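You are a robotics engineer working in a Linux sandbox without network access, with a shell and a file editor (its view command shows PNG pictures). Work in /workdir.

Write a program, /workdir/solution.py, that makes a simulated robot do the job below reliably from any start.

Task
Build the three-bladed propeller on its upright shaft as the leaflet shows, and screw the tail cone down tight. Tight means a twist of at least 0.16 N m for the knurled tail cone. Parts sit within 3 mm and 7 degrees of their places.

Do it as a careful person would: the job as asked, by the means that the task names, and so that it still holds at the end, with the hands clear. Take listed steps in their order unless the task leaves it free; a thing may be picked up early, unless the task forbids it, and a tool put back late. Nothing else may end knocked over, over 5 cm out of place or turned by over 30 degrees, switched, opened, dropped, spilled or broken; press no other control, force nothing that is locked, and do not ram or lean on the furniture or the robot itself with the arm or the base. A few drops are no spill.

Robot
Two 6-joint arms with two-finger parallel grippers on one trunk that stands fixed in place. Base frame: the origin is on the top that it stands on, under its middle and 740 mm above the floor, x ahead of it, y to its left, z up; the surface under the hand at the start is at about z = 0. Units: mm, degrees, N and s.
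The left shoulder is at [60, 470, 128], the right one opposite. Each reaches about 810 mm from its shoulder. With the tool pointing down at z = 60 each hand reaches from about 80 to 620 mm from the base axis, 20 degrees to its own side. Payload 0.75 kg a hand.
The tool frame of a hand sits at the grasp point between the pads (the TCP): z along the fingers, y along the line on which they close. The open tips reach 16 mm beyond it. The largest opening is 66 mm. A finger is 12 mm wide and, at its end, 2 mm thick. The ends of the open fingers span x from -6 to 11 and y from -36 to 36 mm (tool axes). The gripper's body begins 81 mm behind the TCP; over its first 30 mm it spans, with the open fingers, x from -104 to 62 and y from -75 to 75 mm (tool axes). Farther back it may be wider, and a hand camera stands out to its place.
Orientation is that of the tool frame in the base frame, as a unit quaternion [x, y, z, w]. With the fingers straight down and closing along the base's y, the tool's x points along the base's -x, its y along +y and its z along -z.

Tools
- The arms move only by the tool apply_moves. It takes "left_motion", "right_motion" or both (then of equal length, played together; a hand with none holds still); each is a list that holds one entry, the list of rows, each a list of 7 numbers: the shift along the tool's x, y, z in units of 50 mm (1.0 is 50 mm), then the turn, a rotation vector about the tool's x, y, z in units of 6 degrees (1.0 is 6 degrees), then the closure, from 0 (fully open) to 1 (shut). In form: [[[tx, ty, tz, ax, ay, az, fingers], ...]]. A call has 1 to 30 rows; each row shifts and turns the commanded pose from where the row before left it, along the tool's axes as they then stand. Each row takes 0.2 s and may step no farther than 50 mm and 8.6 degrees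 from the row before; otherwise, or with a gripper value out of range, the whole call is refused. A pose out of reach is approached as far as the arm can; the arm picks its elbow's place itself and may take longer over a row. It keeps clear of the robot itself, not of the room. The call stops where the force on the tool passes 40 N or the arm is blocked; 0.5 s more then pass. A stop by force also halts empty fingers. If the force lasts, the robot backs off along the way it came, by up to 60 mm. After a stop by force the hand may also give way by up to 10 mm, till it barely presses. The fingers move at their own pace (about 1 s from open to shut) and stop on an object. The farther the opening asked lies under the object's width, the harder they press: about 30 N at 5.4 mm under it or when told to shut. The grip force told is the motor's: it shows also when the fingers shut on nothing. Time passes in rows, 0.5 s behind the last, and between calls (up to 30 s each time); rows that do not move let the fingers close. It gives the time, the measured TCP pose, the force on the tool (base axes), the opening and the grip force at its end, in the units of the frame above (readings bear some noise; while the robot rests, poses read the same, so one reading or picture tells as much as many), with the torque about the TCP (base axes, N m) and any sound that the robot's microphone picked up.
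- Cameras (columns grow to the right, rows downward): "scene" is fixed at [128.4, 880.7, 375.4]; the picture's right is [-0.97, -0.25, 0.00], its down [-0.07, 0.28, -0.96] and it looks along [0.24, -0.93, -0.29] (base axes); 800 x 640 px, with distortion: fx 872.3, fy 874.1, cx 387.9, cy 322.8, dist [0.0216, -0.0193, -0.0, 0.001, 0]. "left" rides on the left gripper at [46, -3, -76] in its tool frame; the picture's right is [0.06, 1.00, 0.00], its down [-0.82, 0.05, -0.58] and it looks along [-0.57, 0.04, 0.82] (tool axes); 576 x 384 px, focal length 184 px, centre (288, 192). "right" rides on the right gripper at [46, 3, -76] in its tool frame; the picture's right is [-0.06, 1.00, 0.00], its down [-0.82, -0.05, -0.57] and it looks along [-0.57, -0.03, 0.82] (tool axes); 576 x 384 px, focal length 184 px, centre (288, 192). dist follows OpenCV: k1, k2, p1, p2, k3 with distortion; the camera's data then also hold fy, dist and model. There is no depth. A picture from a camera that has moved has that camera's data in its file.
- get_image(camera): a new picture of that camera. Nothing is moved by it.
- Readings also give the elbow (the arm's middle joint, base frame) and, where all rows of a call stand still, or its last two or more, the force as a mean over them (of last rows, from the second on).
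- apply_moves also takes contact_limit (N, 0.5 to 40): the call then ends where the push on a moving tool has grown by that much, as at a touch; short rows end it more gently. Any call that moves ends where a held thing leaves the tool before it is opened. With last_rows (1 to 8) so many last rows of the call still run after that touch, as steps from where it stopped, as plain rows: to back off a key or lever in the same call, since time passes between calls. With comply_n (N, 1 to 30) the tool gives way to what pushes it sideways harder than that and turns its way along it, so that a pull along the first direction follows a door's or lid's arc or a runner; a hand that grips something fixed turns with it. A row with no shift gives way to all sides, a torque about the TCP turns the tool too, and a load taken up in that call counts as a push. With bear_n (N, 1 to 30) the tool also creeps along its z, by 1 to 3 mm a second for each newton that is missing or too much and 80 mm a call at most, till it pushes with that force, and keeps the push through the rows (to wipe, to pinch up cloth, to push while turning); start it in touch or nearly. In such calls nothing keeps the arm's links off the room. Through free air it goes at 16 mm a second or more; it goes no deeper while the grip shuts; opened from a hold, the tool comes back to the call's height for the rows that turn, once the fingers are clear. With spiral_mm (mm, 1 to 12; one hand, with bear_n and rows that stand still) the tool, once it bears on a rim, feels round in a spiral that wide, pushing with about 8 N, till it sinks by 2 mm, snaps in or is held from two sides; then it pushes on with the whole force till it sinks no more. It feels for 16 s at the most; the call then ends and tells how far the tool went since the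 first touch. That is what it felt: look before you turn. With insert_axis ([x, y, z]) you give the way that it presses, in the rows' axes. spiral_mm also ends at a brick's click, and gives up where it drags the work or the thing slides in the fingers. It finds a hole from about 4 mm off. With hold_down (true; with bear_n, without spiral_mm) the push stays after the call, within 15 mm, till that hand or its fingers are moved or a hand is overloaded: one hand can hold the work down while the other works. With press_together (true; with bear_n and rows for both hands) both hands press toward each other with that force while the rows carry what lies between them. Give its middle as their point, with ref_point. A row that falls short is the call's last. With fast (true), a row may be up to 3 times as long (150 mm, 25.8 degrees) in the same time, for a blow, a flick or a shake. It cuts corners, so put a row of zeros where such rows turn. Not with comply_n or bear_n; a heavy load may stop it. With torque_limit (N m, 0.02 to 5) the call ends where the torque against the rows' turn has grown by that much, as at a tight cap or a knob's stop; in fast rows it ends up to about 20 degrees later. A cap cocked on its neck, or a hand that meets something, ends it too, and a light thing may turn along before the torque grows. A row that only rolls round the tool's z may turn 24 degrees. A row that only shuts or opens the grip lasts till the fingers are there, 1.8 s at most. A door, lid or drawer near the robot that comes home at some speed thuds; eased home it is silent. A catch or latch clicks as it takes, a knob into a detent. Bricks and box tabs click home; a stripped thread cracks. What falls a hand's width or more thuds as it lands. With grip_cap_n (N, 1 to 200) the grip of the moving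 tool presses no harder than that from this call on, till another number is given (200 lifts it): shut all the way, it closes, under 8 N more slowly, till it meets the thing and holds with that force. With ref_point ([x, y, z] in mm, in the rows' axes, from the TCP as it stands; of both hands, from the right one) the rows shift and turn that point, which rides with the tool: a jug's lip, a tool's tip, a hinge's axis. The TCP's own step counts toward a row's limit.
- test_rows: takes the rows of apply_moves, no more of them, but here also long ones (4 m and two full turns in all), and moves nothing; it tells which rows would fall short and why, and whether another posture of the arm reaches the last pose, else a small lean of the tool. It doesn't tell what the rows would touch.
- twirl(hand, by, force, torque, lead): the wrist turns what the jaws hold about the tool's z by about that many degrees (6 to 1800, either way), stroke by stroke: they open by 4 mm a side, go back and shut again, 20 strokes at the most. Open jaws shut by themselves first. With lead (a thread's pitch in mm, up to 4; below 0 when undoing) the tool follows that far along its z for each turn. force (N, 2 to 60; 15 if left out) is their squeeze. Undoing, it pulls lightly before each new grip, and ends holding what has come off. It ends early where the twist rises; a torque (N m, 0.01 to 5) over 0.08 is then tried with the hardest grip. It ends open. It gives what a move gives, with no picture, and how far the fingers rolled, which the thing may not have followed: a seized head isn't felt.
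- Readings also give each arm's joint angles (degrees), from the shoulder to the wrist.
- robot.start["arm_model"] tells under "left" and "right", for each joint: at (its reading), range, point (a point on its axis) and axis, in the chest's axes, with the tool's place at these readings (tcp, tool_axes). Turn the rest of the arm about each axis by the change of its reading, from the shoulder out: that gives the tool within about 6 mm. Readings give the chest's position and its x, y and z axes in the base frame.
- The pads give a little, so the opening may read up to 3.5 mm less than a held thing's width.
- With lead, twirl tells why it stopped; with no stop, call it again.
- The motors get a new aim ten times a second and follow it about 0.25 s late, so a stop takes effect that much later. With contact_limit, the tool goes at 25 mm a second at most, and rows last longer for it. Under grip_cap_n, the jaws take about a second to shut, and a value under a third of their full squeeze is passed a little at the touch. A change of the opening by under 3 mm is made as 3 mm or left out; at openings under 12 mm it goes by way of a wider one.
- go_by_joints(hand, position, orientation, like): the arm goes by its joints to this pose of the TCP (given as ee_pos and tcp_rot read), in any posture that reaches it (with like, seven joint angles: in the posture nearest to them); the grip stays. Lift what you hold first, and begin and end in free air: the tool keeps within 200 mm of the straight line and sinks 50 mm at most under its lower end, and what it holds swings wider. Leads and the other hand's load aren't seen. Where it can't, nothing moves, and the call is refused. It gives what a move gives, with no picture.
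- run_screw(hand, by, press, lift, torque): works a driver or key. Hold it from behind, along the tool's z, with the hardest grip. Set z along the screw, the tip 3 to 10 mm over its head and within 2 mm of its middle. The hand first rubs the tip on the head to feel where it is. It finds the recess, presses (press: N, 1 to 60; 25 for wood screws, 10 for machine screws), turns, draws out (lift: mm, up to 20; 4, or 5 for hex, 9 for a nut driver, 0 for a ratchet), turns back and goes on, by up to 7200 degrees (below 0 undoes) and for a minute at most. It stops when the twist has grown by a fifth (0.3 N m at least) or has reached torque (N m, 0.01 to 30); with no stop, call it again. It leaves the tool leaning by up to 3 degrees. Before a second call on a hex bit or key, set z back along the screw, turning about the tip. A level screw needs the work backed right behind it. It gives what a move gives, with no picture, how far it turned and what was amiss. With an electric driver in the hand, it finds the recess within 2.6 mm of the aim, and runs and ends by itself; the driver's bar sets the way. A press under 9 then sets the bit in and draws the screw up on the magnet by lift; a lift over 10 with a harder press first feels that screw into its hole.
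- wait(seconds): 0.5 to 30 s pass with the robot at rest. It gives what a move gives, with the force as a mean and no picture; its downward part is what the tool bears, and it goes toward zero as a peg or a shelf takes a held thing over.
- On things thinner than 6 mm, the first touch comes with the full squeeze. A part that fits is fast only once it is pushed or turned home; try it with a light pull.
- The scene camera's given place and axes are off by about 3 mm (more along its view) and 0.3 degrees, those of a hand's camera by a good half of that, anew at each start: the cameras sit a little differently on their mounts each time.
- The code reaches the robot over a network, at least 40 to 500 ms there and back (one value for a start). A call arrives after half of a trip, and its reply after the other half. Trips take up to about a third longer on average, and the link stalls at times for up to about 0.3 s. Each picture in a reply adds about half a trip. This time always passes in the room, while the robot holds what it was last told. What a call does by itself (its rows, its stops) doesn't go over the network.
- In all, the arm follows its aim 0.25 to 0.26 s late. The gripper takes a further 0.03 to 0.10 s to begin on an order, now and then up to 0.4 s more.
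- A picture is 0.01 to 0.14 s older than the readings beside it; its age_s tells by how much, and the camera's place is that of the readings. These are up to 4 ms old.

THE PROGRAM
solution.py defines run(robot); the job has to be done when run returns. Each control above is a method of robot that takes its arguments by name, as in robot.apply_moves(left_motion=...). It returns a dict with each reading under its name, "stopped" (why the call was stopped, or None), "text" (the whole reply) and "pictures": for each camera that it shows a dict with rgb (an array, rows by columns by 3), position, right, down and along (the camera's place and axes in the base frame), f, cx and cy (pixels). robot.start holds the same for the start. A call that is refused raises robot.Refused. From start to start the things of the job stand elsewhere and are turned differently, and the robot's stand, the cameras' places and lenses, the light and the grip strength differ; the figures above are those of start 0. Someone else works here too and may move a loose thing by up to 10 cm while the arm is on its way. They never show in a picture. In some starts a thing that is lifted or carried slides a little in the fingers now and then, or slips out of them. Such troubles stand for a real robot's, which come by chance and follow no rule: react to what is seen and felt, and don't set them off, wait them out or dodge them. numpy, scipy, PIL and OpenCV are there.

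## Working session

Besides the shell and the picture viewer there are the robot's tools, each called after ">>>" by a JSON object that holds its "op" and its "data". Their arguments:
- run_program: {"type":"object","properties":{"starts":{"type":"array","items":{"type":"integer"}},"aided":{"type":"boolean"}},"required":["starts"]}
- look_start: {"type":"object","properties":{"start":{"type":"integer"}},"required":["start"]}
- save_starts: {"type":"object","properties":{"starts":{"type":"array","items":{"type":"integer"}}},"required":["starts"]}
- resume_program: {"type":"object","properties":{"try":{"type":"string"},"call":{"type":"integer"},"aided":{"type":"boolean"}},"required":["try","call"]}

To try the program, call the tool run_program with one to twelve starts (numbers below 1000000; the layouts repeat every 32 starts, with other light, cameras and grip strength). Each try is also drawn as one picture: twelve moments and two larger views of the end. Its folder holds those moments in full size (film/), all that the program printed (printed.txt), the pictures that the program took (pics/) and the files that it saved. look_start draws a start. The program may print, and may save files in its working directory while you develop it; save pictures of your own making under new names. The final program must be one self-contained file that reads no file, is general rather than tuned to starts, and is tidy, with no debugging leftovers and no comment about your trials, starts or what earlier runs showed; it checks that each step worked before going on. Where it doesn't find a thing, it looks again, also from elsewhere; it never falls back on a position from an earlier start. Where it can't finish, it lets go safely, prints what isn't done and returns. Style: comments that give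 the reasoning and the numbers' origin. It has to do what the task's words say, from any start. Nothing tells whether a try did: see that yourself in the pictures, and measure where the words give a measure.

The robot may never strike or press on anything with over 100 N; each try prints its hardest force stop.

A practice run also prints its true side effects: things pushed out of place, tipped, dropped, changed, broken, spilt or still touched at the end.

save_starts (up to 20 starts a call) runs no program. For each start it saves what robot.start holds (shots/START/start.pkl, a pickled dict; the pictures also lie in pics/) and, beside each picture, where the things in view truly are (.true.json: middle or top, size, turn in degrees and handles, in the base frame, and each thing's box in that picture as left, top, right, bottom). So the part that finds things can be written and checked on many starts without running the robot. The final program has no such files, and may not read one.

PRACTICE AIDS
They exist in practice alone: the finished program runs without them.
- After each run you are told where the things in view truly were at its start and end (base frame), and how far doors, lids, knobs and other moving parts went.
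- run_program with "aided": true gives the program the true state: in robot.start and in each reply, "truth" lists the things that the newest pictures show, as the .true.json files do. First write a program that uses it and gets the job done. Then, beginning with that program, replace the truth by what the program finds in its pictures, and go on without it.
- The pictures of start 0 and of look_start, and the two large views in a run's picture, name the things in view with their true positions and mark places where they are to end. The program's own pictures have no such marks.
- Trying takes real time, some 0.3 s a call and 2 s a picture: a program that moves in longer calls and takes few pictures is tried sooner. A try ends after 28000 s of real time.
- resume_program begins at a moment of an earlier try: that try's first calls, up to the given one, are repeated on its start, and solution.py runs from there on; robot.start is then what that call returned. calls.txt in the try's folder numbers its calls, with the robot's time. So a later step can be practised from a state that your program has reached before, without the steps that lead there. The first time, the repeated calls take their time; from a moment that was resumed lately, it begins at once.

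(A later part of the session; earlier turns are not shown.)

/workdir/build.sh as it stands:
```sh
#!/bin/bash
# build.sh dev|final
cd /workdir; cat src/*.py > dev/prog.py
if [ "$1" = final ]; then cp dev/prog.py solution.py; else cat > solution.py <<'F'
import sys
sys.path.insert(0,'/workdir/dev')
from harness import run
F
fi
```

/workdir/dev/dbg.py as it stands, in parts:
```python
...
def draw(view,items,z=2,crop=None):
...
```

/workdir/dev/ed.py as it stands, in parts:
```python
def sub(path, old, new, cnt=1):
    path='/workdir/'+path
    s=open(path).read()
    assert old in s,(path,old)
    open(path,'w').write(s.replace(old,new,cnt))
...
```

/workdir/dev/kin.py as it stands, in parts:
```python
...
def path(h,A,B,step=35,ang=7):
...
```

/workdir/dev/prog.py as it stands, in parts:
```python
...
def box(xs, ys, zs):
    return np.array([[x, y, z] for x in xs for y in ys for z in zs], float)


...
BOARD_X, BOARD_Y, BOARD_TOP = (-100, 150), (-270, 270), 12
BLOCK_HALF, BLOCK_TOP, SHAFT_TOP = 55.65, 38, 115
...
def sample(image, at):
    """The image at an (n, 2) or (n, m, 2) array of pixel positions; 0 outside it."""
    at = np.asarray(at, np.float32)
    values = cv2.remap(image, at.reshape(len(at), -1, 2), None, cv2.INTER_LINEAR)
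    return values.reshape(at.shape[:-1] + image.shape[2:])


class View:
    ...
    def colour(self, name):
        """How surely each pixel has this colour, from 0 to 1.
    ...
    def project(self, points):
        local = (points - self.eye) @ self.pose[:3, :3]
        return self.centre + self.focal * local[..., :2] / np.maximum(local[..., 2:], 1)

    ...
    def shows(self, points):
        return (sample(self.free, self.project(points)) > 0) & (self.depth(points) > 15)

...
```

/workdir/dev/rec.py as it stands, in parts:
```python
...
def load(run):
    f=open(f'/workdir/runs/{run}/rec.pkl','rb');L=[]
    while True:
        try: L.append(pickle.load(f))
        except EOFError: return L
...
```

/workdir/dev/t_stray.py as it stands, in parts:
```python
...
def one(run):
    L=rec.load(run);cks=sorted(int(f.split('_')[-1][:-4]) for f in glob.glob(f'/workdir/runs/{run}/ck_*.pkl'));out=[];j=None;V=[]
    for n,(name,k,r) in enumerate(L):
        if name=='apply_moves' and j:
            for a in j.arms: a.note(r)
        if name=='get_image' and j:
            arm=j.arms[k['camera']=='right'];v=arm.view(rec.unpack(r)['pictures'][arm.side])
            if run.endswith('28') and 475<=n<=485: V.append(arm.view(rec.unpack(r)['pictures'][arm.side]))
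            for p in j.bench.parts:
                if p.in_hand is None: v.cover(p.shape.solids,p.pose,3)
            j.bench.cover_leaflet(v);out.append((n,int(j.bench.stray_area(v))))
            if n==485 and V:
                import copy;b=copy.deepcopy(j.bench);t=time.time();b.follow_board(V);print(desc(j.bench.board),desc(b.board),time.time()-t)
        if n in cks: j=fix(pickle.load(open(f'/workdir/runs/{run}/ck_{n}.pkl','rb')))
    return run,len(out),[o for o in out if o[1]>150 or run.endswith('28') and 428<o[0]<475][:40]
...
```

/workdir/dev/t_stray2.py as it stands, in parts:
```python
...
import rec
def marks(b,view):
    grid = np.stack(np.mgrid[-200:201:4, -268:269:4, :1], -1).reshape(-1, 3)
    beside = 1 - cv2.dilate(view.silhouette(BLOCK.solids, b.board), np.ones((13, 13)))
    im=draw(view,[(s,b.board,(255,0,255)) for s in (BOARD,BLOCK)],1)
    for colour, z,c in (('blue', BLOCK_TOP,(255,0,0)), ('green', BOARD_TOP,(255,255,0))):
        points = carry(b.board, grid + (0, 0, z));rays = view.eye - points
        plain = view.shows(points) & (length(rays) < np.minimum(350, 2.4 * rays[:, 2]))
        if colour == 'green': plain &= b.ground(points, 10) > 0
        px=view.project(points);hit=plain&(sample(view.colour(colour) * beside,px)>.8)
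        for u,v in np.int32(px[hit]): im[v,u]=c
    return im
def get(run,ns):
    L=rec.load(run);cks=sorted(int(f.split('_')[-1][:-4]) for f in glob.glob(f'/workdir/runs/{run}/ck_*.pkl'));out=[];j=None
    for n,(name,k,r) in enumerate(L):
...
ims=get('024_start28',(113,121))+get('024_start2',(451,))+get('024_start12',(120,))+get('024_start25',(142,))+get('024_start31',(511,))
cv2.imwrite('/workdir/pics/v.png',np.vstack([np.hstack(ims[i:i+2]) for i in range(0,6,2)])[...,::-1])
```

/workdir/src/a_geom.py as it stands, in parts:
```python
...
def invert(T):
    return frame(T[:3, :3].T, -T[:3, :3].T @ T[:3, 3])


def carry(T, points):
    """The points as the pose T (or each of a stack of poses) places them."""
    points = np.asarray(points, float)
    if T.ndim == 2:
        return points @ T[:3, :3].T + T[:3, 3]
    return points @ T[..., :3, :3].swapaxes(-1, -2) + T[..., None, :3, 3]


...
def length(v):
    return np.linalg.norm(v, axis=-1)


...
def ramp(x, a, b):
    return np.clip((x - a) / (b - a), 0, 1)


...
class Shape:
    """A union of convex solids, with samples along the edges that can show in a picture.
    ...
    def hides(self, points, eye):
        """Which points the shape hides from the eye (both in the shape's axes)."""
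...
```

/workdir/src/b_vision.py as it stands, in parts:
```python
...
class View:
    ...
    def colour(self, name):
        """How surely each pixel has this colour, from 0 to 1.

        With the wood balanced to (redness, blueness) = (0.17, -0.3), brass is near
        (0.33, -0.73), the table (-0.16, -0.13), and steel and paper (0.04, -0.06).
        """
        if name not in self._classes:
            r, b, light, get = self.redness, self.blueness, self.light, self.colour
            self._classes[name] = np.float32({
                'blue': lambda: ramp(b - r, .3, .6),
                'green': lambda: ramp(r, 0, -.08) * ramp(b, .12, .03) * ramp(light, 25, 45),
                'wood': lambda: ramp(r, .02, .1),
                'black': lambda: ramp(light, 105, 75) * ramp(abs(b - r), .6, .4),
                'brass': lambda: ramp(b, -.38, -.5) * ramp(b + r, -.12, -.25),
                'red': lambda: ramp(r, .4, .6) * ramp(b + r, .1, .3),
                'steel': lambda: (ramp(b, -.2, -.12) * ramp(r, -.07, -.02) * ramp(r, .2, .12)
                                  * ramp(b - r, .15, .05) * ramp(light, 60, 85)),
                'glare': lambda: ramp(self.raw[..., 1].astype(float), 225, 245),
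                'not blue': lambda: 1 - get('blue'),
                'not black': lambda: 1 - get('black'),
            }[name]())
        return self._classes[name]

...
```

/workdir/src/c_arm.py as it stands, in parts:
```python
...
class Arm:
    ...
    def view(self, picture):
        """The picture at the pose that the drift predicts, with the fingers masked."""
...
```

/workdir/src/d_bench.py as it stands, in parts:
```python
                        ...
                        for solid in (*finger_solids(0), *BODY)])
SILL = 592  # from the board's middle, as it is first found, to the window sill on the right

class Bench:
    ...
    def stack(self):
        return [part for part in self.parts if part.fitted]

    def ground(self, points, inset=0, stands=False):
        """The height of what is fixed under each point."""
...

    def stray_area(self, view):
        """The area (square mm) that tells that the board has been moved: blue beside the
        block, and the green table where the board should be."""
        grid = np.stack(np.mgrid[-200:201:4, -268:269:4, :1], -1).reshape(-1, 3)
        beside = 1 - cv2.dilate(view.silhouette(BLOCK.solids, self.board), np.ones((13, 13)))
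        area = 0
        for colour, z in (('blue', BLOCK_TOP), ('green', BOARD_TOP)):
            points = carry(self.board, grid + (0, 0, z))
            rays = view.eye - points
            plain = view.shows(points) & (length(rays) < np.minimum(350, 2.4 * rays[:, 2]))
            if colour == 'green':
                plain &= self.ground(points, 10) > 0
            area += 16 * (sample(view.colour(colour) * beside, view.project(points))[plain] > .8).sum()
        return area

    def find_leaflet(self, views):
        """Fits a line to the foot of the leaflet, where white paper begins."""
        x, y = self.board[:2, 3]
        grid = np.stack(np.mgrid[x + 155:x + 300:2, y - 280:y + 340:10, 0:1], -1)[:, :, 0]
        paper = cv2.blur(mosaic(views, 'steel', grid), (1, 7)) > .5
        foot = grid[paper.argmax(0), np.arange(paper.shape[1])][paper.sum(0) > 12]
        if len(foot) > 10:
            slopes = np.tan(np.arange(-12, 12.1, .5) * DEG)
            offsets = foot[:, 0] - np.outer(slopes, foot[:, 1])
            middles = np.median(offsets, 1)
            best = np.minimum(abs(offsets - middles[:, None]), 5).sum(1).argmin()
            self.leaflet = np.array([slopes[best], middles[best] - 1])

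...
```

View /workdir/pics/v.png

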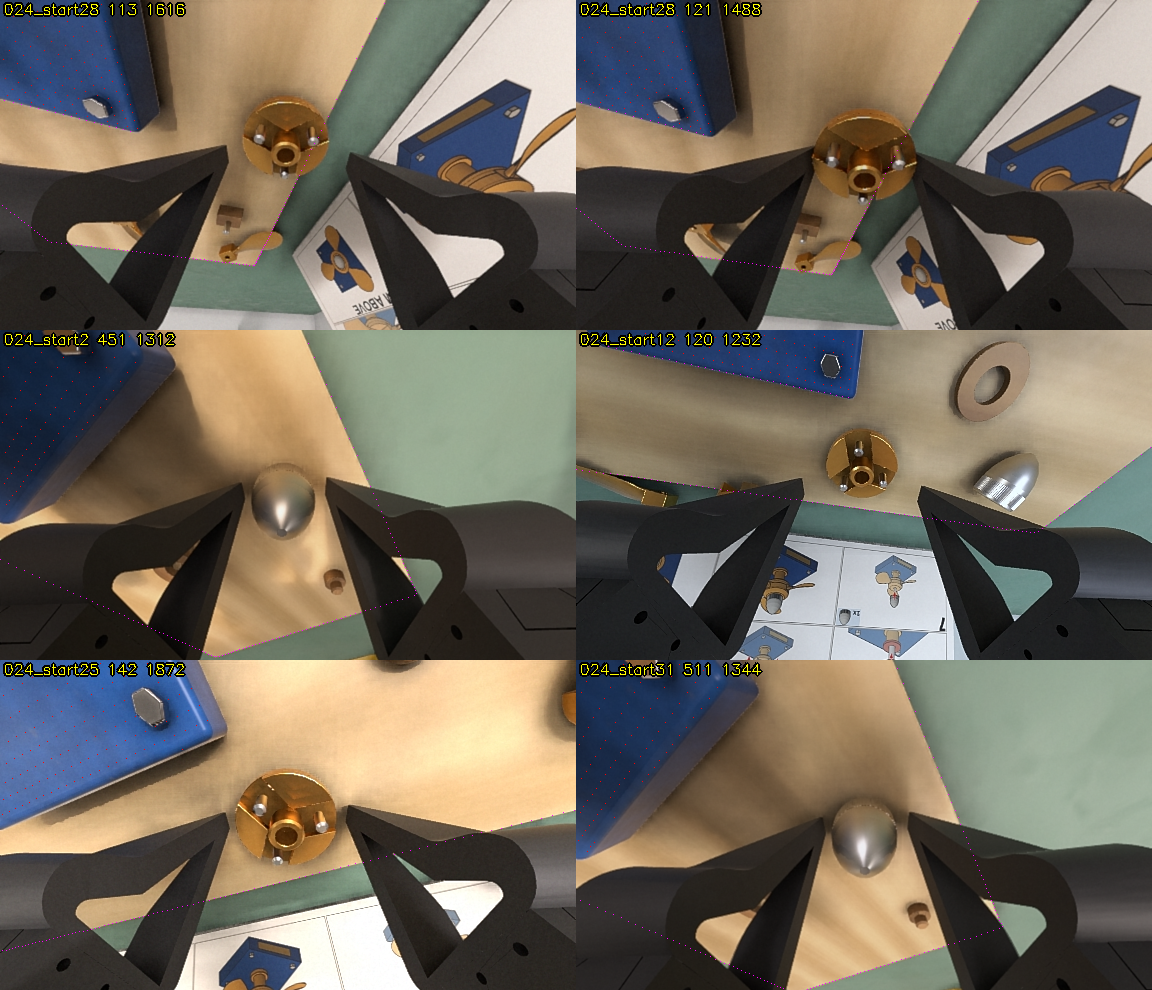

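```bash
cd /workdir/dev && export OMP_NUM_THREADS=1 OPENBLAS_NUM_THREADS=1 && cat ed.py && python - <<'E'
from ed import *
s=open('/workdir/src/d_bench.py').read()
a=s.index('    def stray_area');b=s.index('    def find_leaflet')
s=s[:a]+'''    def stray_area(self, view):
        """The area (square mm) that tells that the board has been moved: blue beside the
        block, and the green table where the board should be."""
        grid = np.stack(np.mgrid[-200:201:4, -268:269:4, BOARD_TOP:BOARD_TOP + 1], -1)
        points = carry(self.board, grid.reshape(-1, 3))
        rays = view.eye - points
        # Far or slanting rays would strike too far from where they seem to.
        points = points[view.shows(points) & (length(rays) < np.minimum(350, 2.4 * rays[:, 2]))]
        if not len(points):
            return 0
        back, pixels = invert(self.board), view.project(points)
        beside = ~AROUND_BLOCK.hides(carry(back, points), carry(back, view.eye))
        blue = (sample(view.colour('blue'), pixels) > .8) & beside
        green = (sample(view.colour('green'), pixels) > .8) & (self.ground(points, 10) > 0)
        return 16 * (blue | green).sum()

'''+s[b:]
s=s.replace('''SILL = 592''','''AROUND_BLOCK = Shape([box(*[(-BLOCK_HALF - 10, BLOCK_HALF + 10)] * 2, (0, BLOCK_TOP + 4))],
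                     step=50)
SILL = 592''')
open('/workdir/src/d_bench.py','w').write(s)
E
cd /workdir && ./build.sh dev && cd dev && sed -i 's/if run.endswith(.28.) and 475<=n<=485: V/if run.endswith("28") and 440<=n<=470: V/; s/if n==485 and V:/if run.endswith("28") and n>470 and V:/; s/time.time()-t)$/time.time()-t);V=[]/' t_stray.py && time python t_stray.py
```

```text
def sub(path, old, new, cnt=1):
    path='/workdir/'+path
    s=open(path).read()
    assert old in s,(path,old)
    open(path,'w').write(s.replace(old,new,cnt))
def between(path,a,b,new):
    """replaces from the start of a up to (not including) b"""
    path='/workdir/'+path
    s=open(path).read();i=s.index(a);k=s.index(b,i+len(a)) if b else len(s)
    open(path,'w').write(s[:i]+new+s[k:])multiprocessing.pool.RemoteTraceback: 
"""
Traceback (most recent call last):
  File "/workdir/dev/t_stray.py", line 15, in one
    import copy;b=copy.deepcopy(j.bench);t=time.time();b.follow_board(V);print(desc(j.bench.board),desc(b.board),time.time()-t);V=[]
                                                       ~~~~~~~~~~~~~~^^^
  File "/workdir/dev/prog.py", line 1134, in follow_board
    raise Trouble('the blue block is not to be seen')
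prog.Trouble: the blue block is not to be seen
"""

The above exception was the direct cause of the following exception:

Traceback (most recent call last):
  File "/workdir/dev/t_stray.py", line 21, in <module>
    for o in p.imap(one,[f'024_start{s}' for s in (28,2,12,25,26,27,30,31)]+[f'022_start{s}' for s in (7,4,29,1)]): print(*o,flush=True)
             ~~~~~~^^^^^^^^^^^^^^^^^^^^^^^^^^^^^^^^^^^^^^^^^^^^^^^^^^^^^^^^^^^^^^^^^^^^^^^^^^^^^^^^^^^^^^^^^^^^^^^
prog.Trouble: the blue block is not to be seen

real	0m3.987s
user	0m6.548s
sys	0m0.664s
```

```bash
cd /workdir && grep -n -E "^\[(4[2-9][0-9]|5[0-9][0-9]) " runs/024_start28/log.txt | cut -c1-170 | head -60; python - <<'E'
import sys;sys.path.insert(0,'/workdir/dev')
import rec
L=rec.load('024_start28')
print([(n,k['camera'][0],[round(v) for v in r['pictures'][k['camera']]['position']]) for n,(name,k,r) in enumerate(L) if name=='get_image' and n>425][:50])
E
```

```text
253:[421 702s] gauge 0.74 [-2.9 -0.1 15.9] [0. 0. 0.]
254:[421 702s] picked True lean 58 grip 50
255:[421 702s] set_down [190. -30.   0.] tilt 0.0 xhead 0.0 zhead 0
256:[423 702s] gauge 0.59 [-2.7 -0.  15.7] [-0.2  0.7 -0.3]
257:[429 725s] CHECKPOINT 429 cone
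258:[429 725s] === PLAN cone left cost 0.8 at [191. -34.   0.] lean 0 grip 0
259:[432 725s] locate left False play [0. 0. 0. 0. 0. 0.]
260:[434 725s] locate left False play [0. 0. 0. 0. 0. 0.]
261:[436 725s] locate left False play [0. 0. 0. 0. 0. 0.]
262:[436 725s] sight cone 0.53 [190.9 -27.6   0.3] tilt 0.1 xhead 0.0 zhead -71
263:[439 725s] locate left False play [0. 0. 0. 0. 0. 0.]
264:[442 725s] locate left False play [0. 0. 0. 0. 0. 0.]
265:[443 750s] grip left 0 -> 15.5 25.7
266:[445 750s] locate left False play [0. 0. 0. 0. 0. 0.]
267:[445 750s] gauge 0.37 [ 1.7 -0.2 19.2] [0. 0. 0.]
268:[445 750s] picked True lean 1 grip 0
269:[445 750s] start_on
270:[448 750s] locate left False play [0. 0. 0. 0. 0. 0.]
271:[448 750s] gauge 0.63 [ 1.5 -0.  19.4] [-0.   0.2 -0. ]
272:[451 750s] locate left False play [0. 0. 0. 0. 0. 0.]
273:[451 750s] gauge 0.62 [ 1.6  0.1 19.4] [-0.2  0.4  0.1]
274:[451 750s] miss [-0.1  0.9 18.4  0.2 -0.4 -0.1]
275:[454 750s] locate left False play [0. 0. 0. 0. 0. 0.]
276:[454 750s] gauge 0.62 [ 1.5  0.1 19.4] [-0.3  0.2  0.1]
277:[454 750s] miss [ 0.   0.  17.9  0.  -0.5 -0.1]
278:[455 768s] miss [-0.6  0.3 17.6  0.1 -0.5 -0.1]
279:[456 769s] miss [-0.3 -0.1 16.2  0.1 -0.5 -0.1]
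280:[457 770s] miss [-0.6  0.3 11.   0.5 -0.2 -0. ]
281:[458 771s] miss [-0.9  0.9  6.5  1.1  0.1 -0. ]
282:[459 771s] locate left False play [0. 0. 0. 0. 0. 0.]
283:[459 771s] gauge 0.60 [ 1.7  0.1 19.1] [-0.4 -0.1 -0. ]
284:[459 771s] miss [-0.6  0.7  6.8  1.1 -0.2 -0. ]
285:[461 774s] STOP None ['heard: thud']
286:[463 774s] locate left False play [0. 0. 0. 0. 0. 0.]
287:[463 774s] TROUBLE the cone is not on the shaft
288:[463 774s] RECOVER cone 0
289:[463 774s] CHECKPOINT 463 recover
290:[469 774s] locate left False play [0. 0. 0. 0. 0. 0.]
291:[471 774s] locate left False play [0. 0. 0. 0. 0. 0.]
292:[473 774s] locate left False play [0. 0. 0. 0. 0. 0.]
293:[473 774s] hub 14.6 -> -74.2
294:[473 774s] on_stack cone 0.04 [-0.1  0.1 -1.1  0.1 -0.1  0.3]
295:[473 774s] stack []
296:[475 774s] locate left False play [0. 0. 0. 0. 0. 0.]
297:[477 774s] locate left False play [0. 0. 0. 0. 0. 0.]
298:[479 774s] locate left False play [0. 0. 0. 0. 0. 0.]
299:[481 774s] locate left False play [0. 0. 0. 0. 0. 0.]
300:[483 774s] locate left False play [0. 0. 0. 0. 0. 0.]
301:[485 774s] locate left False play [0. 0. 0. 0. 0. 0.]
302:[488 774s] locate right False play [0. 0. 0. 0. 0. 0.]
303:[490 774s] locate right False play [0. 0. 0. 0. 0. 0.]
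304:[492 774s] locate right False play [0. 0. 0. 0. 0. 0.]
305:[494 774s] locate right False play [0. 0. 0. 0. 0. 0.]
306:[496 774s] locate right False play [0. 0. 0. 0. 0. 0.]
307:[498 774s] locate right False play [0. 0. 0. 0. 0. 0.]
308:[498 774s] stock board [327.  92.] leaflet [ -0.01 524.49]
309:[498 774s]     cone 0.26 [218.4 414.1  16. ] tilt 97.1 xhead 175.0 zhead -0
310:[498 774s] CHECKPOINT 498 cone
311:[498 774s] === PLAN cone left cost 10.8 at [218. 414.  16.] lean 37 grip 60
312:[501 774s] locate left False play [0. 0. 0. 0. 0. 0.]
[(432, 'l', [98, 27, 129]), (434, 'l', [197, 30, 177]), (436, 'l', [154, -24, 137]), (439, 'l', [155, -16, 120]), (442, 'l', [153, -15, 95]), (445, 'l', [153, -14, 116]), (448, 'l', [278, 92, 235]), (451, 'l', [280, 89, 215]), (454, 'l', [280, 88, 214]), (459, 'l', [280, 87, 204]), (463, 'l', [331, 28, 200]), (469, 'l', [226, 28, 271]), (471, 'l', [257, 30, 308]), (473, 'l', [328, 32, 269]), (475, 'l', [361, 271, 270]), (477, 'l', [362, 79, 268]), (479, 'l', [284, 67, 276]), (481, 'l', [231, 56, 289]), (483, 'l', [284, 218, 294]), (485, 'l', [318, 268, 285]), (488, 'r', [361, -270, 271]), (490, 'r', [358, -78, 272]), (492, 'r', [283, -66, 274]), (494, 'r', [231, -57, 283]), (496, 'r', [284, -218, 293]), (498, 'r', [319, -269, 284]), (501, 'l', [277, 491, 153]), (503, 'l', [209, 393, 192]), (505, 'l', [272, 294, 152]), (507, 'l', [272, 392, 149]), (512, 'l', [385, 166, 243]), (514, 'l', [262, 180, 236]), (516, 'l', [298, 118, 238]), (518, 'l', [389, 340, 280]), (520, 'l', [390, 150, 277]), (522, 'l', [314, 137, 284]), (524, 'l', [265, 126, 292]), (526, 'l', [315, 289, 292]), (528, 'l', [349, 340, 289]), (531, 'r', [391, -338, 276]), (533, 'r', [388, -146, 276]), (535, 'r', [313, -134, 283]), (537, 'r', [261, -128, 289]), (539, 'r',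 [318, -290, 288]), (541, 'r', [352, -339, 285]), (544, 'l', [200, 277, 96]), (546, 'l', [391, 294, 61]), (548, 'l', [233, 256, 114]), (550, 'l', [296, 292, 76]), (555, 'l', [326, -46, 223])]
```

```bash
cd /workdir/dev && export OMP_NUM_THREADS=1 OPENBLAS_NUM_THREADS=1 && sed -i 's/440<=n<=470: V/(475<=n<=498): V/; s/and n>470 and V:/and n in (485,498) and V:/' t_stray.py && time python t_stray.py; cat ../runs/024_start28/printed.txt | tail -5; ls ../runs/024_start28 | head -30
```

```text
024_start28 220 [(432, 3616), (434, 12592), (436, 11360), (439, 7808), (442, 2704), (445, 5648), (448, 6576), (451, 5520), (454, 5552), (459, 4752), (463, 192), (469, 2128), (471, 592), (473, 32), (477, 3008), (479, 6448), (481, 1264), (483, 4032), (485, 3728), (488, 5728), (490, 7216), (492, 13600), (494, 10816), (496, 13840), (498, 9824), (512, 1296), (514, 4416), (516, 3104), (520, 544), (522, 3184), (524, 3056), (526, 1888), (528, 3856), (531, 5312), (533, 7376), (535, 14608), (537, 14608), (539, 3968), (541, 8192), (555, 416)]
024_start2 134 []
024_start12 183 []
024_start25 158 []
024_start26 154 []
024_start27 146 []
024_start30 166 []
024_start31 169 []
022_start7 126 []
022_start4 337 [(140, 544), (142, 624), (172, 3616), (174, 352), (176, 240), (252, 9408), (258, 160), (265, 2272), (268, 3888), (306, 3600), (310, 176), (318, 496), (394, 448), (405, 2528), (408, 1168), (415, 368), (421, 944), (434, 4880), (438, 400), (466, 688), (473, 5520), (480, 7056), (486, 720), (499, 3488), (503, 13840), (533, 576), (535, 608), (551, 800), (564, 4208), (566, 4288), (596, 304), (629, 5376), (631, 9904), (641, 240), (690, 3328), (693, 8352), (700, 1120), (706, 560), (719, 3376), (721, 5760)]
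022_start29 160 []
022_start1 372 []
[326.9  92.    0. ] tilt 0.0 xhead 0.0 zhead 0 [315.1 173.4  -0. ] tilt 0.0 xhead -0.6 zhead -8 0.5600833892822266
[326.9  92.    0. ] tilt 0.0 xhead 0.0 zhead 0 [315.1 173.3   0. ] tilt 0.0 xhead -0.6 zhead 101 0.4133749008178711
Starting over on a part: the cone is not where it was
Starting over on a part: no cone is to be seen
Starting over on a part: the cone is not where it was
Starting over on a part: the cone is not where it was
ENOUGH
calls.txt
ck_106.pkl
ck_159.pkl
ck_203.pkl
ck_239.pkl
ck_26.pkl
ck_297.pkl
ck_380.pkl
ck_405.pkl
ck_429.pkl
ck_463.pkl
ck_498.pkl
ck_507.pkl
ck_541.pkl
ck_550.pkl
ck_584.pkl
ck_618.pkl
ck_626.pkl
ck_660.pkl
ck_68.pkl
film
film.png
log.txt
pics
printed.txt
rec.pkl
solution.py
v
real	0m31.322s
user	0m51.442s
sys	0m3.105s
```

```bash
cd /workdir/dev && export OMP_NUM_THREADS=1 OPENBLAS_NUM_THREADS=1 && python - <<'E'
s=open('t_stray2.py').read()
a=s.index('def marks');b=s.index('def get')
s=s[:a]+'''def marks(b,view):
    grid = np.stack(np.mgrid[-200:201:4, -268:269:4, BOARD_TOP:BOARD_TOP + 1], -1)
    points = carry(b.board, grid.reshape(-1, 3));rays = view.eye - points
    points = points[view.shows(points) & (length(rays) < np.minimum(350, 2.4 * rays[:, 2]))]
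    back, pixels = invert(b.board), view.project(points)
    beside = ~AROUND_BLOCK.hides(carry(back, points), carry(back, view.eye))
    blue = (sample(view.colour('blue'), pixels) > .8) & beside
    green = (sample(view.colour('green'), pixels) > .8) & (b.ground(points, 10) > 0)
    im=draw(view,[(s,b.board,(255,0,255)) for s in (BOARD,BLOCK)],1)
    for m,c in ((blue,(255,0,0)),(green,(255,255,0))):
        for u,v in np.int32(pixels[m]): im[v,u]=c
    return im
'''+s[b:]
s=s[:s.index('ims=get')]+"ims=get('022_start4',(140,172,252,268,503,631))\n"+s[s.index('cv2.imwrite'):]
open('t_stray2.py','w').write(s)
E
python t_stray2.py
```

```text
(no output)
```

View /workdir/pics/v.png

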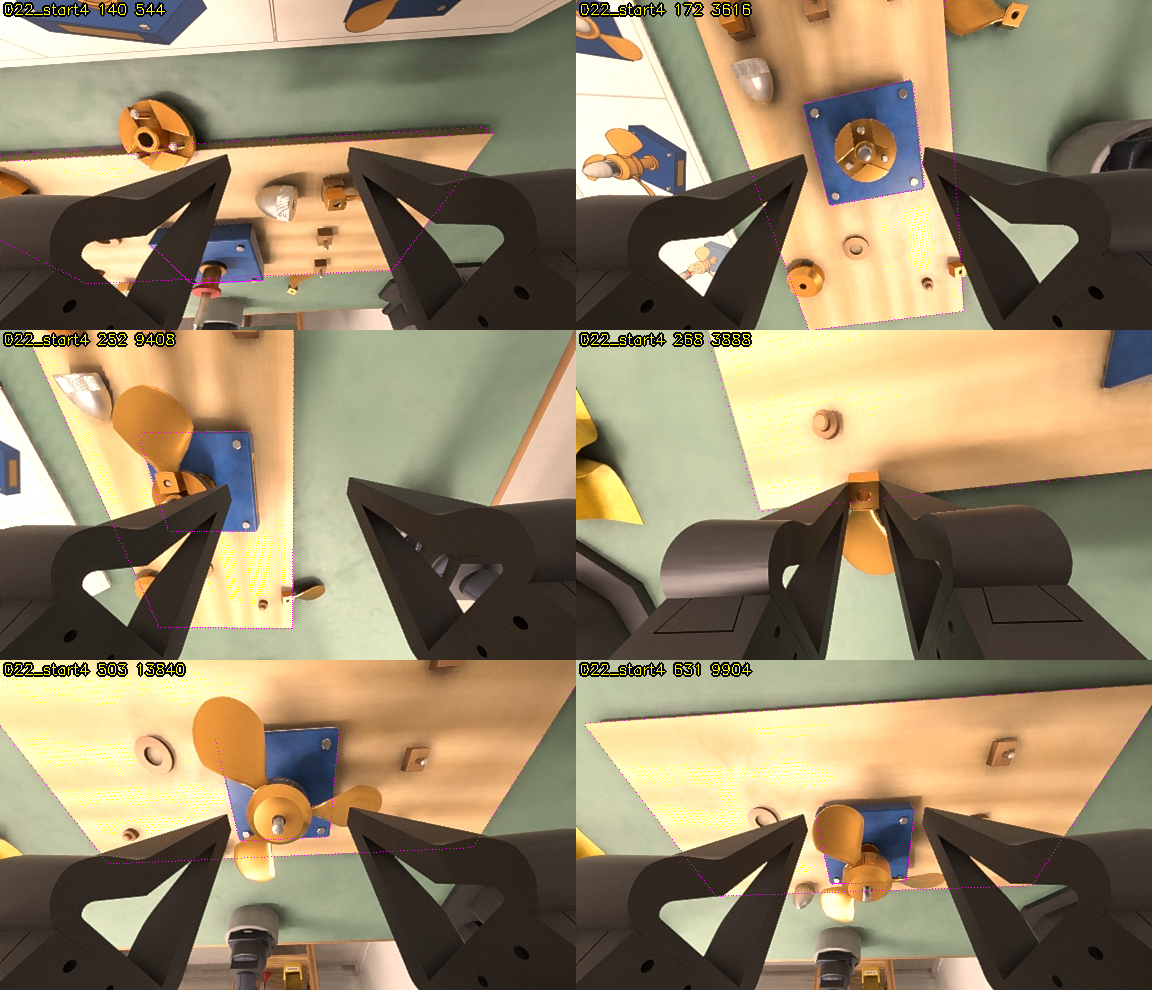

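```bash
cd /workdir/dev && export OMP_NUM_THREADS=1 OPENBLAS_NUM_THREADS=1 && python - <<'E'
from ed import *
sub('src/b_vision.py',"""                'green': lambda: ramp(r, 0, -.08) * ramp(b, .12, .03) * ramp(light, 25, 45),
""","""                'green': lambda: (ramp(r, 0, -.08) * ramp(b, .12, .03) * ramp(light, 25, 45)
                                  * (self.raw[..., 0] < 240)),  # red is cut off in bright wood
""")
E
cd /workdir && ./build.sh dev && cd dev && time python t_stray.py && time python t_plan.py 2 12 25 28 30 5 8
```

```text
024_start28 220 [(432, 3616), (434, 12592), (436, 11360), (439, 7808), (442, 2704), (445, 5648), (448, 6576), (451, 5520), (454, 5552), (459, 4752), (463, 192), (469, 2128), (471, 592), (473, 32), (477, 3008), (479, 6448), (481, 1264), (483, 4032), (485, 3728), (488, 5728), (490, 7216), (492, 13600), (494, 10816), (496, 13840), (498, 9824), (512, 1296), (514, 4416), (516, 3104), (520, 544), (522, 3184), (524, 3056), (526, 1888), (528, 3856), (531, 5312), (533, 7376), (535, 14608), (537, 14608), (539, 3968), (541, 8192), (555, 416)]
024_start2 134 []
024_start12 183 []
024_start25 158 []
024_start26 154 []
024_start27 146 []
024_start30 166 []
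024_start31 169 []
022_start7 126 []
022_start4 337 []
022_start29 160 []
022_start1 372 []
[326.9  92.    0. ] tilt 0.0 xhead 0.0 zhead 0 [315.1 173.4  -0. ] tilt 0.0 xhead -0.6 zhead -8 0.6000587940216064
[326.9  92.    0. ] tilt 0.0 xhead 0.0 zhead 0 [315.1 173.3   0. ] tilt 0.0 xhead -0.6 zhead 101 0.44956302642822266
2:  | b l1 | w l1 | d l2 | v r1 | v r1 | v r6 | t l2 | c r18(lean 7 g120 [ 470. -152.   14.] leaf 19)> l12> r1 23s
12:  | b l0 | w l1 | d l1 | v r2 | v r12 | v r21(lean 19 g66 [ 483. -165.   10.] leaf 46)> r1 | t r3 | c l12> r1 31s
25:  | b l1 | w l2 | d r1 | v r0 | v r14(lean 6 g26 [ 283. -189.   18.] leaf 185) | v r25(lean 22 g68 [ 171. -334.   12.] leaf 284)> r1 | t l1 | c l31(lean 28 g110 [460. 125.  13.] leaf 20)> l12> r1 39s
28:  | b l9 | w l0 | d l2 | v l2 | v l3 | v r3 | t l0 | c l18(lean 5 g110 [462. 168.  26.] leaf 67)> l13> l1 20s
30:  | b l7 | w l0 | d l2 | v l0 | v l4 | v r2 | t l0 | c l19(lean 36 g80 [511. 137.  16.] leaf 21)> l13> l1 18s
5:  | b l0 | w l1 | d l0 | v r0 | v r1 | v r4 | t r1 | c r29(lean 16 g80 [499. -91.  10.] leaf 43)> r1 10s
8:  | b l9 | w l1 | d l0 | v l1 | v r1 | v l9 | t l1 | c l25(lean 57 g50 [497.  29.  14.] leaf 40)> r1 18s
real	0m31.014s
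user	0m51.869s
sys	0m2.889s

real	1m26.767s
user	2m34.325s
sys	0m2.476s
```

```bash
cd /workdir && mkdir -p bak/c6a && cp src/* bak/c6a/
```

```text
(no output)
```

>>> {"op": "run_program", "data": {"starts": [25,28,3,5,6,8,9,10]}}

```text
start 25: the program ran to its end; ended at 999 s after 597 calls; force stops 0; side effects: none; picture: runs/027_start25/film.png
truly, at the start (base frame, mm): flanged stern bearing middle [300.0, 210.0, 20.0], turned 112.0 degrees; red thrust washer middle [220.0, 130.0, 22.0], turned -90.0 degrees; dowelled hub half middle [371.0, -10.0, 23.0], turned 84.0 degrees; propeller vane middle [162.0, -337.0, 12.0], turned 141.0 degrees; propeller vane middle [274.0, -192.0, 18.0], turned 168.0 degrees; propeller vane middle [391.0, -296.0, 18.0], turned 137.0 degrees; toothed hub half middle [349.0, 135.0, 22.0], turned -92.0 degrees; knurled tail cone middle [450.0, 122.0, 14.0], turned 19.0 degrees; blue shaft block middle [270.0, -75.0, 64.0], turned -90.0 degrees; propeller board middle [295.0, -75.0, 18.0], turned -90.0 degrees; propeller leaflet middle [565.0, -74.0, 133.0], turned -89.0 degrees; yellow duster middle [278.0, 406.0, 13.0], its own corners [[166.0, 330.0, 1.0], [383.0, 336.0, 1.0], [379.0, 491.0, 1.0], [178.0, 490.0, 1.0]], 40% lying open
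truly, at the end (base frame, mm): flanged stern bearing middle [271.0, -74.0, 52.0], turned -17.0 degrees; red thrust washer middle [271.0, -74.0, 68.0], turned -47.0 degrees; dowelled hub half middle [271.0, -74.0, 81.0], turned 150.0 degrees; propeller vane middle [312.0, -51.0, 85.0], turned 30.0 degrees; propeller vane middle [271.0, -121.0, 85.0], turned -90.0 degrees; propeller vane middle [230.0, -51.0, 85.0], turned 150.0 degrees; toothed hub half middle [271.0, -74.0, 92.0], turned -90.0 degrees; knurled tail cone middle [271.0, -74.0, 122.0], turned -102.0 degrees; propeller leaflet middle [565.0, -74.0, 133.0], turned -89.0 degrees; propeller board middle [296.0, -74.0, 18.0], turned -90.0 degrees; blue shaft block middle [271.0, -74.0, 64.0], turned -90.0 degrees
BUILT

start 28: the program ran to its end; ended at 929 s after 575 calls; force stops 0; side effects: none; picture: runs/027_start28/film.png
truly, at the start (base frame, mm): flanged stern bearing middle [257.0, 383.0, 14.0], turned -168.0 degrees; red thrust washer middle [270.0, 280.0, 22.0], turned -90.0 degrees; dowelled hub half middle [449.0, 27.0, 23.0], turned 45.0 degrees; propeller vane middle [194.0, -24.0, 12.0], turned 34.0 degrees; propeller vane middle [343.0, -97.0, 30.0], turned -90.0 degrees; propeller vane middle [453.0, -121.0, 17.0], turned 34.0 degrees; toothed hub half middle [360.0, 290.0, 22.0], turned -90.0 degrees; knurled tail cone middle [454.0, 151.0, 26.0], turned -22.0 degrees; blue shaft block middle [320.0, 75.0, 64.0], turned -90.0 degrees; propeller board middle [345.0, 75.0, 18.0], turned -90.0 degrees; yellow duster middle [329.0, 556.0, 13.0], its own corners [[216.0, 480.0, 1.0], [433.0, 486.0, 1.0], [429.0, 641.0, 1.0], [228.0, 640.0, 1.0]], 40% lying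 open; propeller leaflet middle [612.0, 54.0, 133.0], turned -90.0 degrees
truly, at the end (base frame, mm): propeller vane middle [362.0, 97.0, 85.0], turned 30.0 degrees; propeller vane middle [321.0, 27.0, 85.0], turned -90.0 degrees; propeller vane middle [280.0, 96.0, 85.0], turned 151.0 degrees; toothed hub half middle [321.0, 73.0, 92.0], turned -90.0 degrees; knurled tail cone middle [321.0, 74.0, 122.0], turned -124.0 degrees; yellow duster middle [328.0, 556.0, 13.0], its own corners [[216.0, 479.0, 1.0], [433.0, 486.0, 1.0], [429.0, 641.0, 1.0], [228.0, 640.0, 1.0]], 40% lying open; blue shaft block middle [321.0, 74.0, 64.0], turned -90.0 degrees; propeller board middle [346.0, 74.0, 18.0], turned -90.0 degrees; propeller leaflet middle [612.0, 54.0, 133.0], turned -90.0 degrees
BUILT

start 3: the program ran to its end; ended at 1061 s after 631 calls; force stops 0; side effects: none; picture: runs/027_start3/film.png
truly, at the start (base frame, mm): flanged stern bearing middle [326.0, -78.0, 26.0], turned -89.0 degrees; red thrust washer middle [270.0, 230.0, 22.0], turned -90.0 degrees; dowelled hub half middle [360.0, 155.0, 29.0], turned -90.0 degrees; propeller vane middle [207.0, -173.0, 13.0], turned 167.0 degrees; propeller vane middle [308.0, -195.0, 18.0], turned 115.0 degrees; propeller vane middle [473.0, -35.0, 13.0], turned 29.0 degrees; toothed hub half middle [432.0, 214.0, 22.0], turned 178.0 degrees; knurled tail cone middle [434.0, 87.0, 26.0], turned -134.0 degrees; blue shaft block middle [320.0, 25.0, 64.0], turned -90.0 degrees; propeller board middle [345.0, 25.0, 18.0], turned -90.0 degrees; propeller leaflet middle [629.0, 37.0, 133.0], turned -91.0 degrees; yellow duster middle [328.0, 506.0, 13.0], its own corners [[216.0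, 430.0, 1.0], [433.0, 436.0, 1.0], [429.0, 591.0, 1.0], [228.0, 590.0, 1.0]], 40% lying open
truly, at the end (base frame, mm): flanged stern bearing middle [321.0, 24.0, 52.0], turned -80.0 degrees; dowelled hub half middle [321.0, 24.0, 81.0], turned -90.0 degrees; propeller vane middle [280.0, 48.0, 85.0], turned 150.0 degrees; propeller vane middle [362.0, 48.0, 85.0], turned 30.0 degrees; propeller vane middle [322.0, -23.0, 85.0], turned -89.0 degrees; toothed hub half middle [321.0, 24.0, 92.0], turned 151.0 degrees; knurled tail cone middle [321.0, 24.0, 122.0], turned 30.0 degrees; yellow duster middle [328.0, 506.0, 13.0], its own corners [[216.0, 430.0, 1.0], [433.0, 436.0, 1.0], [429.0, 591.0, 1.0], [228.0, 590.0, 1.0]], 40% lying open; red tape gun middle [344.0, 779.0, 29.0], turned 10.0 degrees; propeller leaflet middle [629.0, 37.0, 133.0], turned -91.0 degrees; blue shaft block middle [321.0, 24.0, 64.0], turned -90.0 degrees
Starting over on a part: stopped in row 8 (left hand): the held thing left the tool
BUILT

start 5: the program ran to its end; ended at 1199 s after 601 calls; force stops 0; side effects: none; picture: runs/027_start5/film.png
truly, at the start (base frame, mm): flanged stern bearing middle [363.0, 224.0, 26.0], turned 176.0 degrees; red thrust washer middle [270.0, 180.0, 22.0], turned -90.0 degrees; dowelled hub half middle [360.0, 105.0, 29.0], turned -90.0 degrees; propeller vane middle [241.0, -275.0, 15.0], turned -2.0 degrees; propeller vane middle [219.0, 58.0, 17.0], turned -86.0 degrees; propeller vane middle [394.0, -222.0, 18.0], turned 81.0 degrees; toothed hub half middle [462.0, -15.0, 22.0], turned -19.0 degrees; knurled tail cone middle [491.0, -93.0, 14.0], turned -86.0 degrees; blue shaft block middle [320.0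, -25.0, 64.0], turned -90.0 degrees; propeller board middle [345.0, -25.0, 18.0], turned -90.0 degrees; yellow duster middle [328.0, 456.0, 13.0], its own corners [[216.0, 380.0, 1.0], [433.0, 386.0, 1.0], [429.0, 541.0, 1.0], [228.0, 540.0, 1.0]], 40% lying open; propeller leaflet middle [630.0, -32.0, 133.0], turned -90.0 degrees
truly, at the end (base frame, mm): flanged stern bearing middle [320.0, -23.0, 52.0], turned 152.0 degrees; dowelled hub half middle [320.0, -23.0, 81.0], turned -90.0 degrees; propeller vane middle [361.0, 1.0, 85.0], turned 30.0 degrees; propeller vane middle [320.0, -70.0, 85.0], turned -90.0 degrees; propeller vane middle [280.0, 1.0, 85.0], turned 150.0 degrees; toothed hub half middle [320.0, -23.0, 92.0], turned 30.0 degrees; knurled tail cone middle [320.0, -23.0, 122.0], turned 27.0 degrees; propeller leaflet middle [630.0, -32.0, 133.0], turned -90.0 degrees; blue shaft block middle [320.0, -23.0, 64.0], turned -90.0 degrees; propeller board middle [345.0, -24.0, 18.0], turned -90.0 degrees
BUILT

start 6: the program ran to its end; ended at 1025 s after 574 calls; force stops 0; side effects: none; picture: runs/027_start6/film.png
truly, at the start (base frame, mm): flanged stern bearing middle [297.0, 342.0, 26.0], turned 5.0 degrees; red thrust washer middle [270.0, 280.0, 22.0], turned -90.0 degrees; dowelled hub half middle [464.0, 301.0, 23.0], turned -101.0 degrees; propeller vane middle [195.0, -86.0, 9.0], turned 64.0 degrees; propeller vane middle [336.0, -152.0, 18.0], turned -106.0 degrees; propeller vane middle [452.0, -118.0, 18.0], turned 72.0 degrees; toothed hub half middle [484.0, 30.0, 18.0], turned -2.0 degrees; knurled tail cone middle [418.0, 156.0, 26.0], turned -79.0 degrees; blue shaft block middle [320.0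, 75.0, 64.0], turned -90.0 degrees; propeller board middle [345.0, 75.0, 18.0], turned -90.0 degrees; yellow duster middle [328.0, 556.0, 13.0], its own corners [[216.0, 480.0, 1.0], [433.0, 486.0, 1.0], [429.0, 641.0, 1.0], [228.0, 640.0, 1.0]], 40% lying open; propeller leaflet middle [628.0, 94.0, 133.0], turned -91.0 degrees
truly, at the end (base frame, mm): flanged stern bearing middle [321.0, 74.0, 52.0], turned -26.0 degrees; red thrust washer middle [321.0, 74.0, 68.0], turned -92.0 degrees; dowelled hub half middle [321.0, 74.0, 81.0], turned -89.0 degrees; propeller vane middle [280.0, 97.0, 85.0], turned 150.0 degrees; propeller vane middle [362.0, 98.0, 85.0], turned 30.0 degrees; propeller vane middle [322.0, 27.0, 85.0], turned -89.0 degrees; toothed hub half middle [321.0, 74.0, 92.0], turned -90.0 degrees; knurled tail cone middle [321.0, 74.0, 122.0], turned 176.0 degrees; yellow duster middle [328.0, 556.0, 13.0], its own corners [[216.0, 480.0, 1.0], [433.0, 486.0, 1.0], [429.0, 641.0, 1.0], [228.0, 640.0, 1.0]], 40% lying open; propeller leaflet middle [628.0, 94.0, 133.0], turned -91.0 degrees; blue shaft block middle [321.0, 74.0, 64.0], turned -90.0 degrees; propeller board middle [346.0, 74.0, 18.0], turned -90.0 degrees
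BUILT

start 8: the program ran to its end; ended at 1109 s after 682 calls; force stops 0; side effects: none; picture: runs/027_start8/film.png
truly, at the start (base frame, mm): flanged stern bearing middle [234.0, 284.0, 14.0], turned -1.0 degrees; red thrust washer middle [270.0, 180.0, 22.0], turned -90.0 degrees; dowelled hub half middle [366.0, 110.0, 29.0], turned -41.0 degrees; propeller vane middle [197.0, 52.0, 10.0], turned 62.0 degrees; propeller vane middle [343.0, -197.0, 30.0], turned -90.0 degrees; propeller vane middle [465.0, 152.0, 15.0], turned 20.0 degrees; toothed hub half middle [360.0, 190.0, 22.0], turned -90.0 degrees; knurled tail cone middle [492.0, 31.0, 14.0], turned 112.0 degrees; blue shaft block middle [320.0, -25.0, 64.0], turned -90.0 degrees; propeller board middle [345.0, -25.0, 18.0], turned -90.0 degrees; yellow duster middle [329.0, 456.0, 13.0], its own corners [[216.0, 380.0, 1.0], [433.0, 386.0, 1.0], [429.0, 541.0, 1.0], [228.0, 540.0, 1.0]], 40% lying open; propeller leaflet middle [625.0, -25.0, 133.0], turned -90.0 degrees
truly, at the end (base frame, mm): flanged stern bearing middle [320.0, -24.0, 52.0], turned -90.0 degrees; red thrust washer middle [320.0, -25.0, 68.0], turned -101.0 degrees; dowelled hub half middle [320.0, -24.0, 81.0], turned -89.0 degrees; propeller vane middle [279.0, -2.0, 85.0], turned 151.0 degrees; propeller vane middle [360.0, 0.0, 85.0], turned 30.0 degrees; propeller vane middle [321.0, -71.0, 85.0], turned -89.0 degrees; toothed hub half middle [320.0, -24.0, 92.0], turned 151.0 degrees; knurled tail cone middle [320.0, -24.0, 122.0], turned -150.0 degrees; yellow duster middle [329.0, 456.0, 13.0], its own corners [[216.0, 380.0, 1.0], [433.0, 386.0, 1.0], [429.0, 541.0, 1.0], [228.0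, 540.0, 1.0]], 40% lying open; propeller leaflet middle [625.0, -25.0, 133.0], turned -90.0 degrees; blue shaft block middle [320.0, -24.0, 64.0], turned -90.0 degrees; propeller board middle [345.0, -25.0, 18.0], turned -90.0 degrees
BUILT

start 9: the program ran to its end; ended at 933 s after 559 calls; force stops 0; side effects: none; picture: runs/027_start9/film.png
truly, at the start (base frame, mm): flanged stern bearing middle [254.0, 163.0, 26.0], turned 177.0 degrees; red thrust washer middle [270.0, 280.0, 22.0], turned -90.0 degrees; dowelled hub half middle [467.0, 262.0, 23.0], turned 161.0 degrees; propeller vane middle [181.0, -62.0, 6.0], turned 1.0 degrees; propeller vane middle [343.0, -97.0, 30.0], turned -90.0 degrees; propeller vane middle [425.0, 84.0, 18.0], turned 106.0 degrees; toothed hub half middle [360.0, 290.0, 22.0], turned -90.0 degrees; knurled tail cone middle [512.0, 185.0, 14.0], turned -9.0 degrees; blue shaft block middle [320.0, 75.0, 64.0], turned -90.0 degrees; propeller board middle [345.0, 75.0, 18.0], turned -90.0 degrees; yellow duster middle [328.0, 556.0, 13.0], its own corners [[216.0, 480.0, 1.0], [433.0, 486.0, 1.0], [429.0, 641.0, 1.0], [228.0, 640.0, 1.0]], 40% lying open; propeller leaflet middle [625.0, 75.0, 133.0], turned -90.0 degrees
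truly, at the end (base frame, mm): flanged stern bearing middle [320.0, 75.0, 52.0], turned 177.0 degrees; dowelled hub half middle [320.0, 75.0, 81.0], turned 149.0 degrees; propeller vane middle [361.0, 97.0, 85.0], turned 28.0 degrees; propeller vane middle [320.0, 28.0, 85.0], turned -90.0 degrees; propeller vane middle [279.0, 98.0, 85.0], turned 151.0 degrees; toothed hub half middle [320.0, 75.0, 92.0], turned -90.0 degrees; knurled tail cone middle [320.0, 75.0, 122.0], turned -83.0 degrees; yellow duster middle [328.0, 556.0, 13.0], its own corners [[216.0, 480.0, 1.0], [433.0, 486.0, 1.0], [429.0, 641.0, 1.0], [228.0, 640.0, 1.0]], 40% lying open; propeller leaflet middle [625.0, 75.0, 133.0], turned -90.0 degrees; blue shaft block middle [320.0, 75.0, 64.0], turned -90.0 degrees; propeller board middle [345.0, 75.0, 18.0], turned -90.0 degrees
BUILT

start 10: the program ran to its end; ended at 910 s after 594 calls; force stops 0; side effects: none; picture: runs/027_start10/film.png
truly, at the start (base frame, mm): flanged stern bearing middle [311.0, 337.0, 26.0], turned -41.0 degrees; red thrust washer middle [270.0, 280.0, 22.0], turned -90.0 degrees; dowelled hub half middle [481.0, 146.0, 19.0], turned 104.0 degrees; propeller vane middle [207.0, -92.0, 12.0], turned 60.0 degrees; propeller vane middle [321.0, -97.0, 21.0], turned 19.0 degrees; propeller vane middle [464.0, 37.0, 17.0], turned 52.0 degrees; toothed hub half middle [438.0, 305.0, 22.0], turned -45.0 degrees; knurled tail cone middle [346.0, 272.0, 26.0], turned 159.0 degrees; yellow duster middle [329.0, 556.0, 13.0], its own corners [[216.0, 480.0, 1.0], [433.0, 486.0, 1.0], [429.0, 641.0, 1.0], [228.0, 640.0, 1.0]], 40% lying open; blue shaft block middle [320.0, 75.0, 64.0],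 turned -90.0 degrees; propeller leaflet middle [626.0, 93.0, 133.0], turned -89.0 degrees
truly, at the end (base frame, mm): flanged stern bearing middle [321.0, 75.0, 52.0], turned -74.0 degrees; dowelled hub half middle [321.0, 75.0, 81.0], turned -88.0 degrees; propeller vane middle [280.0, 98.0, 85.0], turned 151.0 degrees; propeller vane middle [321.0, 28.0, 85.0], turned -90.0 degrees; propeller vane middle [361.0, 99.0, 85.0], turned 32.0 degrees; toothed hub half middle [321.0, 75.0, 92.0], turned -90.0 degrees; knurled tail cone middle [321.0, 75.0, 122.0], turned 155.0 degrees; yellow duster middle [329.0, 556.0, 13.0], its own corners [[216.0, 480.0, 1.0], [433.0, 486.0, 1.0], [429.0, 641.0, 1.0], [228.0, 640.0, 1.0]], 40% lying open; propeller leaflet middle [626.0, 93.0, 133.0], turned -89.0 degrees; blue shaft block middle [321.0, 75.0, 64.0], turned -90.0 degrees; propeller board middle [345.0, 75.0, 18.0], turned -90.0 degrees
Starting over on a part: a vane has come off the stack
BUILT
```

```bash
cd /workdir && cat > dev/sum.sh <<'E'
#!/bin/bash
for d in /workdir/runs/$1_start*; do echo "== $(basename $d) spiral $(grep -c SPIRAL $d/log.txt) locF $(grep -c 'locate.*False' $d/log.txt) settleF $(grep -c 'settle False' $d/log.txt) travel $(grep -c '] travel' $d/log.txt) setdown $(grep -c set_down $d/log.txt) $(tail -1 $d/log.txt | cut -d']' -f2 | awk '{printf "wall %d cpu %d",$2,$6}')"; grep -E "TROUBLE|BARRED|RETAKE|snug|stray|BOARD|STOP|PUT ASIDE|Error" $d/log.txt | grep -v "STOP stopped.*torque" | cut -c1-130; done
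E
chmod +x dev/sum.sh; dev/sum.sh 027
```

```text
== 027_start10 spiral 0 locF 0 settleF 6 travel 1 setdown 1 wall 2681 cpu 102
[254 361s] TROUBLE a vane has come off the stack
[583 892s] snug 0.322 roll -149.2
== 027_start25 spiral 0 locF 0 settleF 12 travel 1 setdown 3 wall 2826 cpu 130
[585 977s] snug 0.345 roll -143.2
== 027_start28 spiral 1 locF 1 settleF 5 travel 1 setdown 3 wall 2588 cpu 107
[198 316s] STOP stopped in row 3 (left hand): it sank and bears again, or is held from two sides; the commanded pose is now the me
[564 911s] snug 0.331 roll -142.4
== 027_start3 spiral 0 locF 0 settleF 20 travel 1 setdown 2 wall 2797 cpu 124
[378 610s] STOP stopped in row 8 (left hand): the held thing left the tool; the commanded pose is now the measured one []
[378 610s] TROUBLE stopped in row 8 (left hand): the held thing left the tool
[620 1043s] snug 0.338 roll -143.9
== 027_start5 spiral 0 locF 1 settleF 16 travel 1 setdown 2 wall 3212 cpu 104
[590 1175s] snug 0.330 roll -131.3
== 027_start6 spiral 0 locF 0 settleF 8 travel 1 setdown 2 wall 2933 cpu 94
[563 1007s] snug 0.320 roll -128.4
== 027_start8 spiral 0 locF 4 settleF 19 travel 0 setdown 2 wall 3024 cpu 111
[671 1088s] snug 0.263 roll -121.3
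== 027_start9 spiral 0 locF 0 settleF 4 travel 0 setdown 2 wall 2635 cpu 103
[548 914s] snug 0.327 roll -139.0
```

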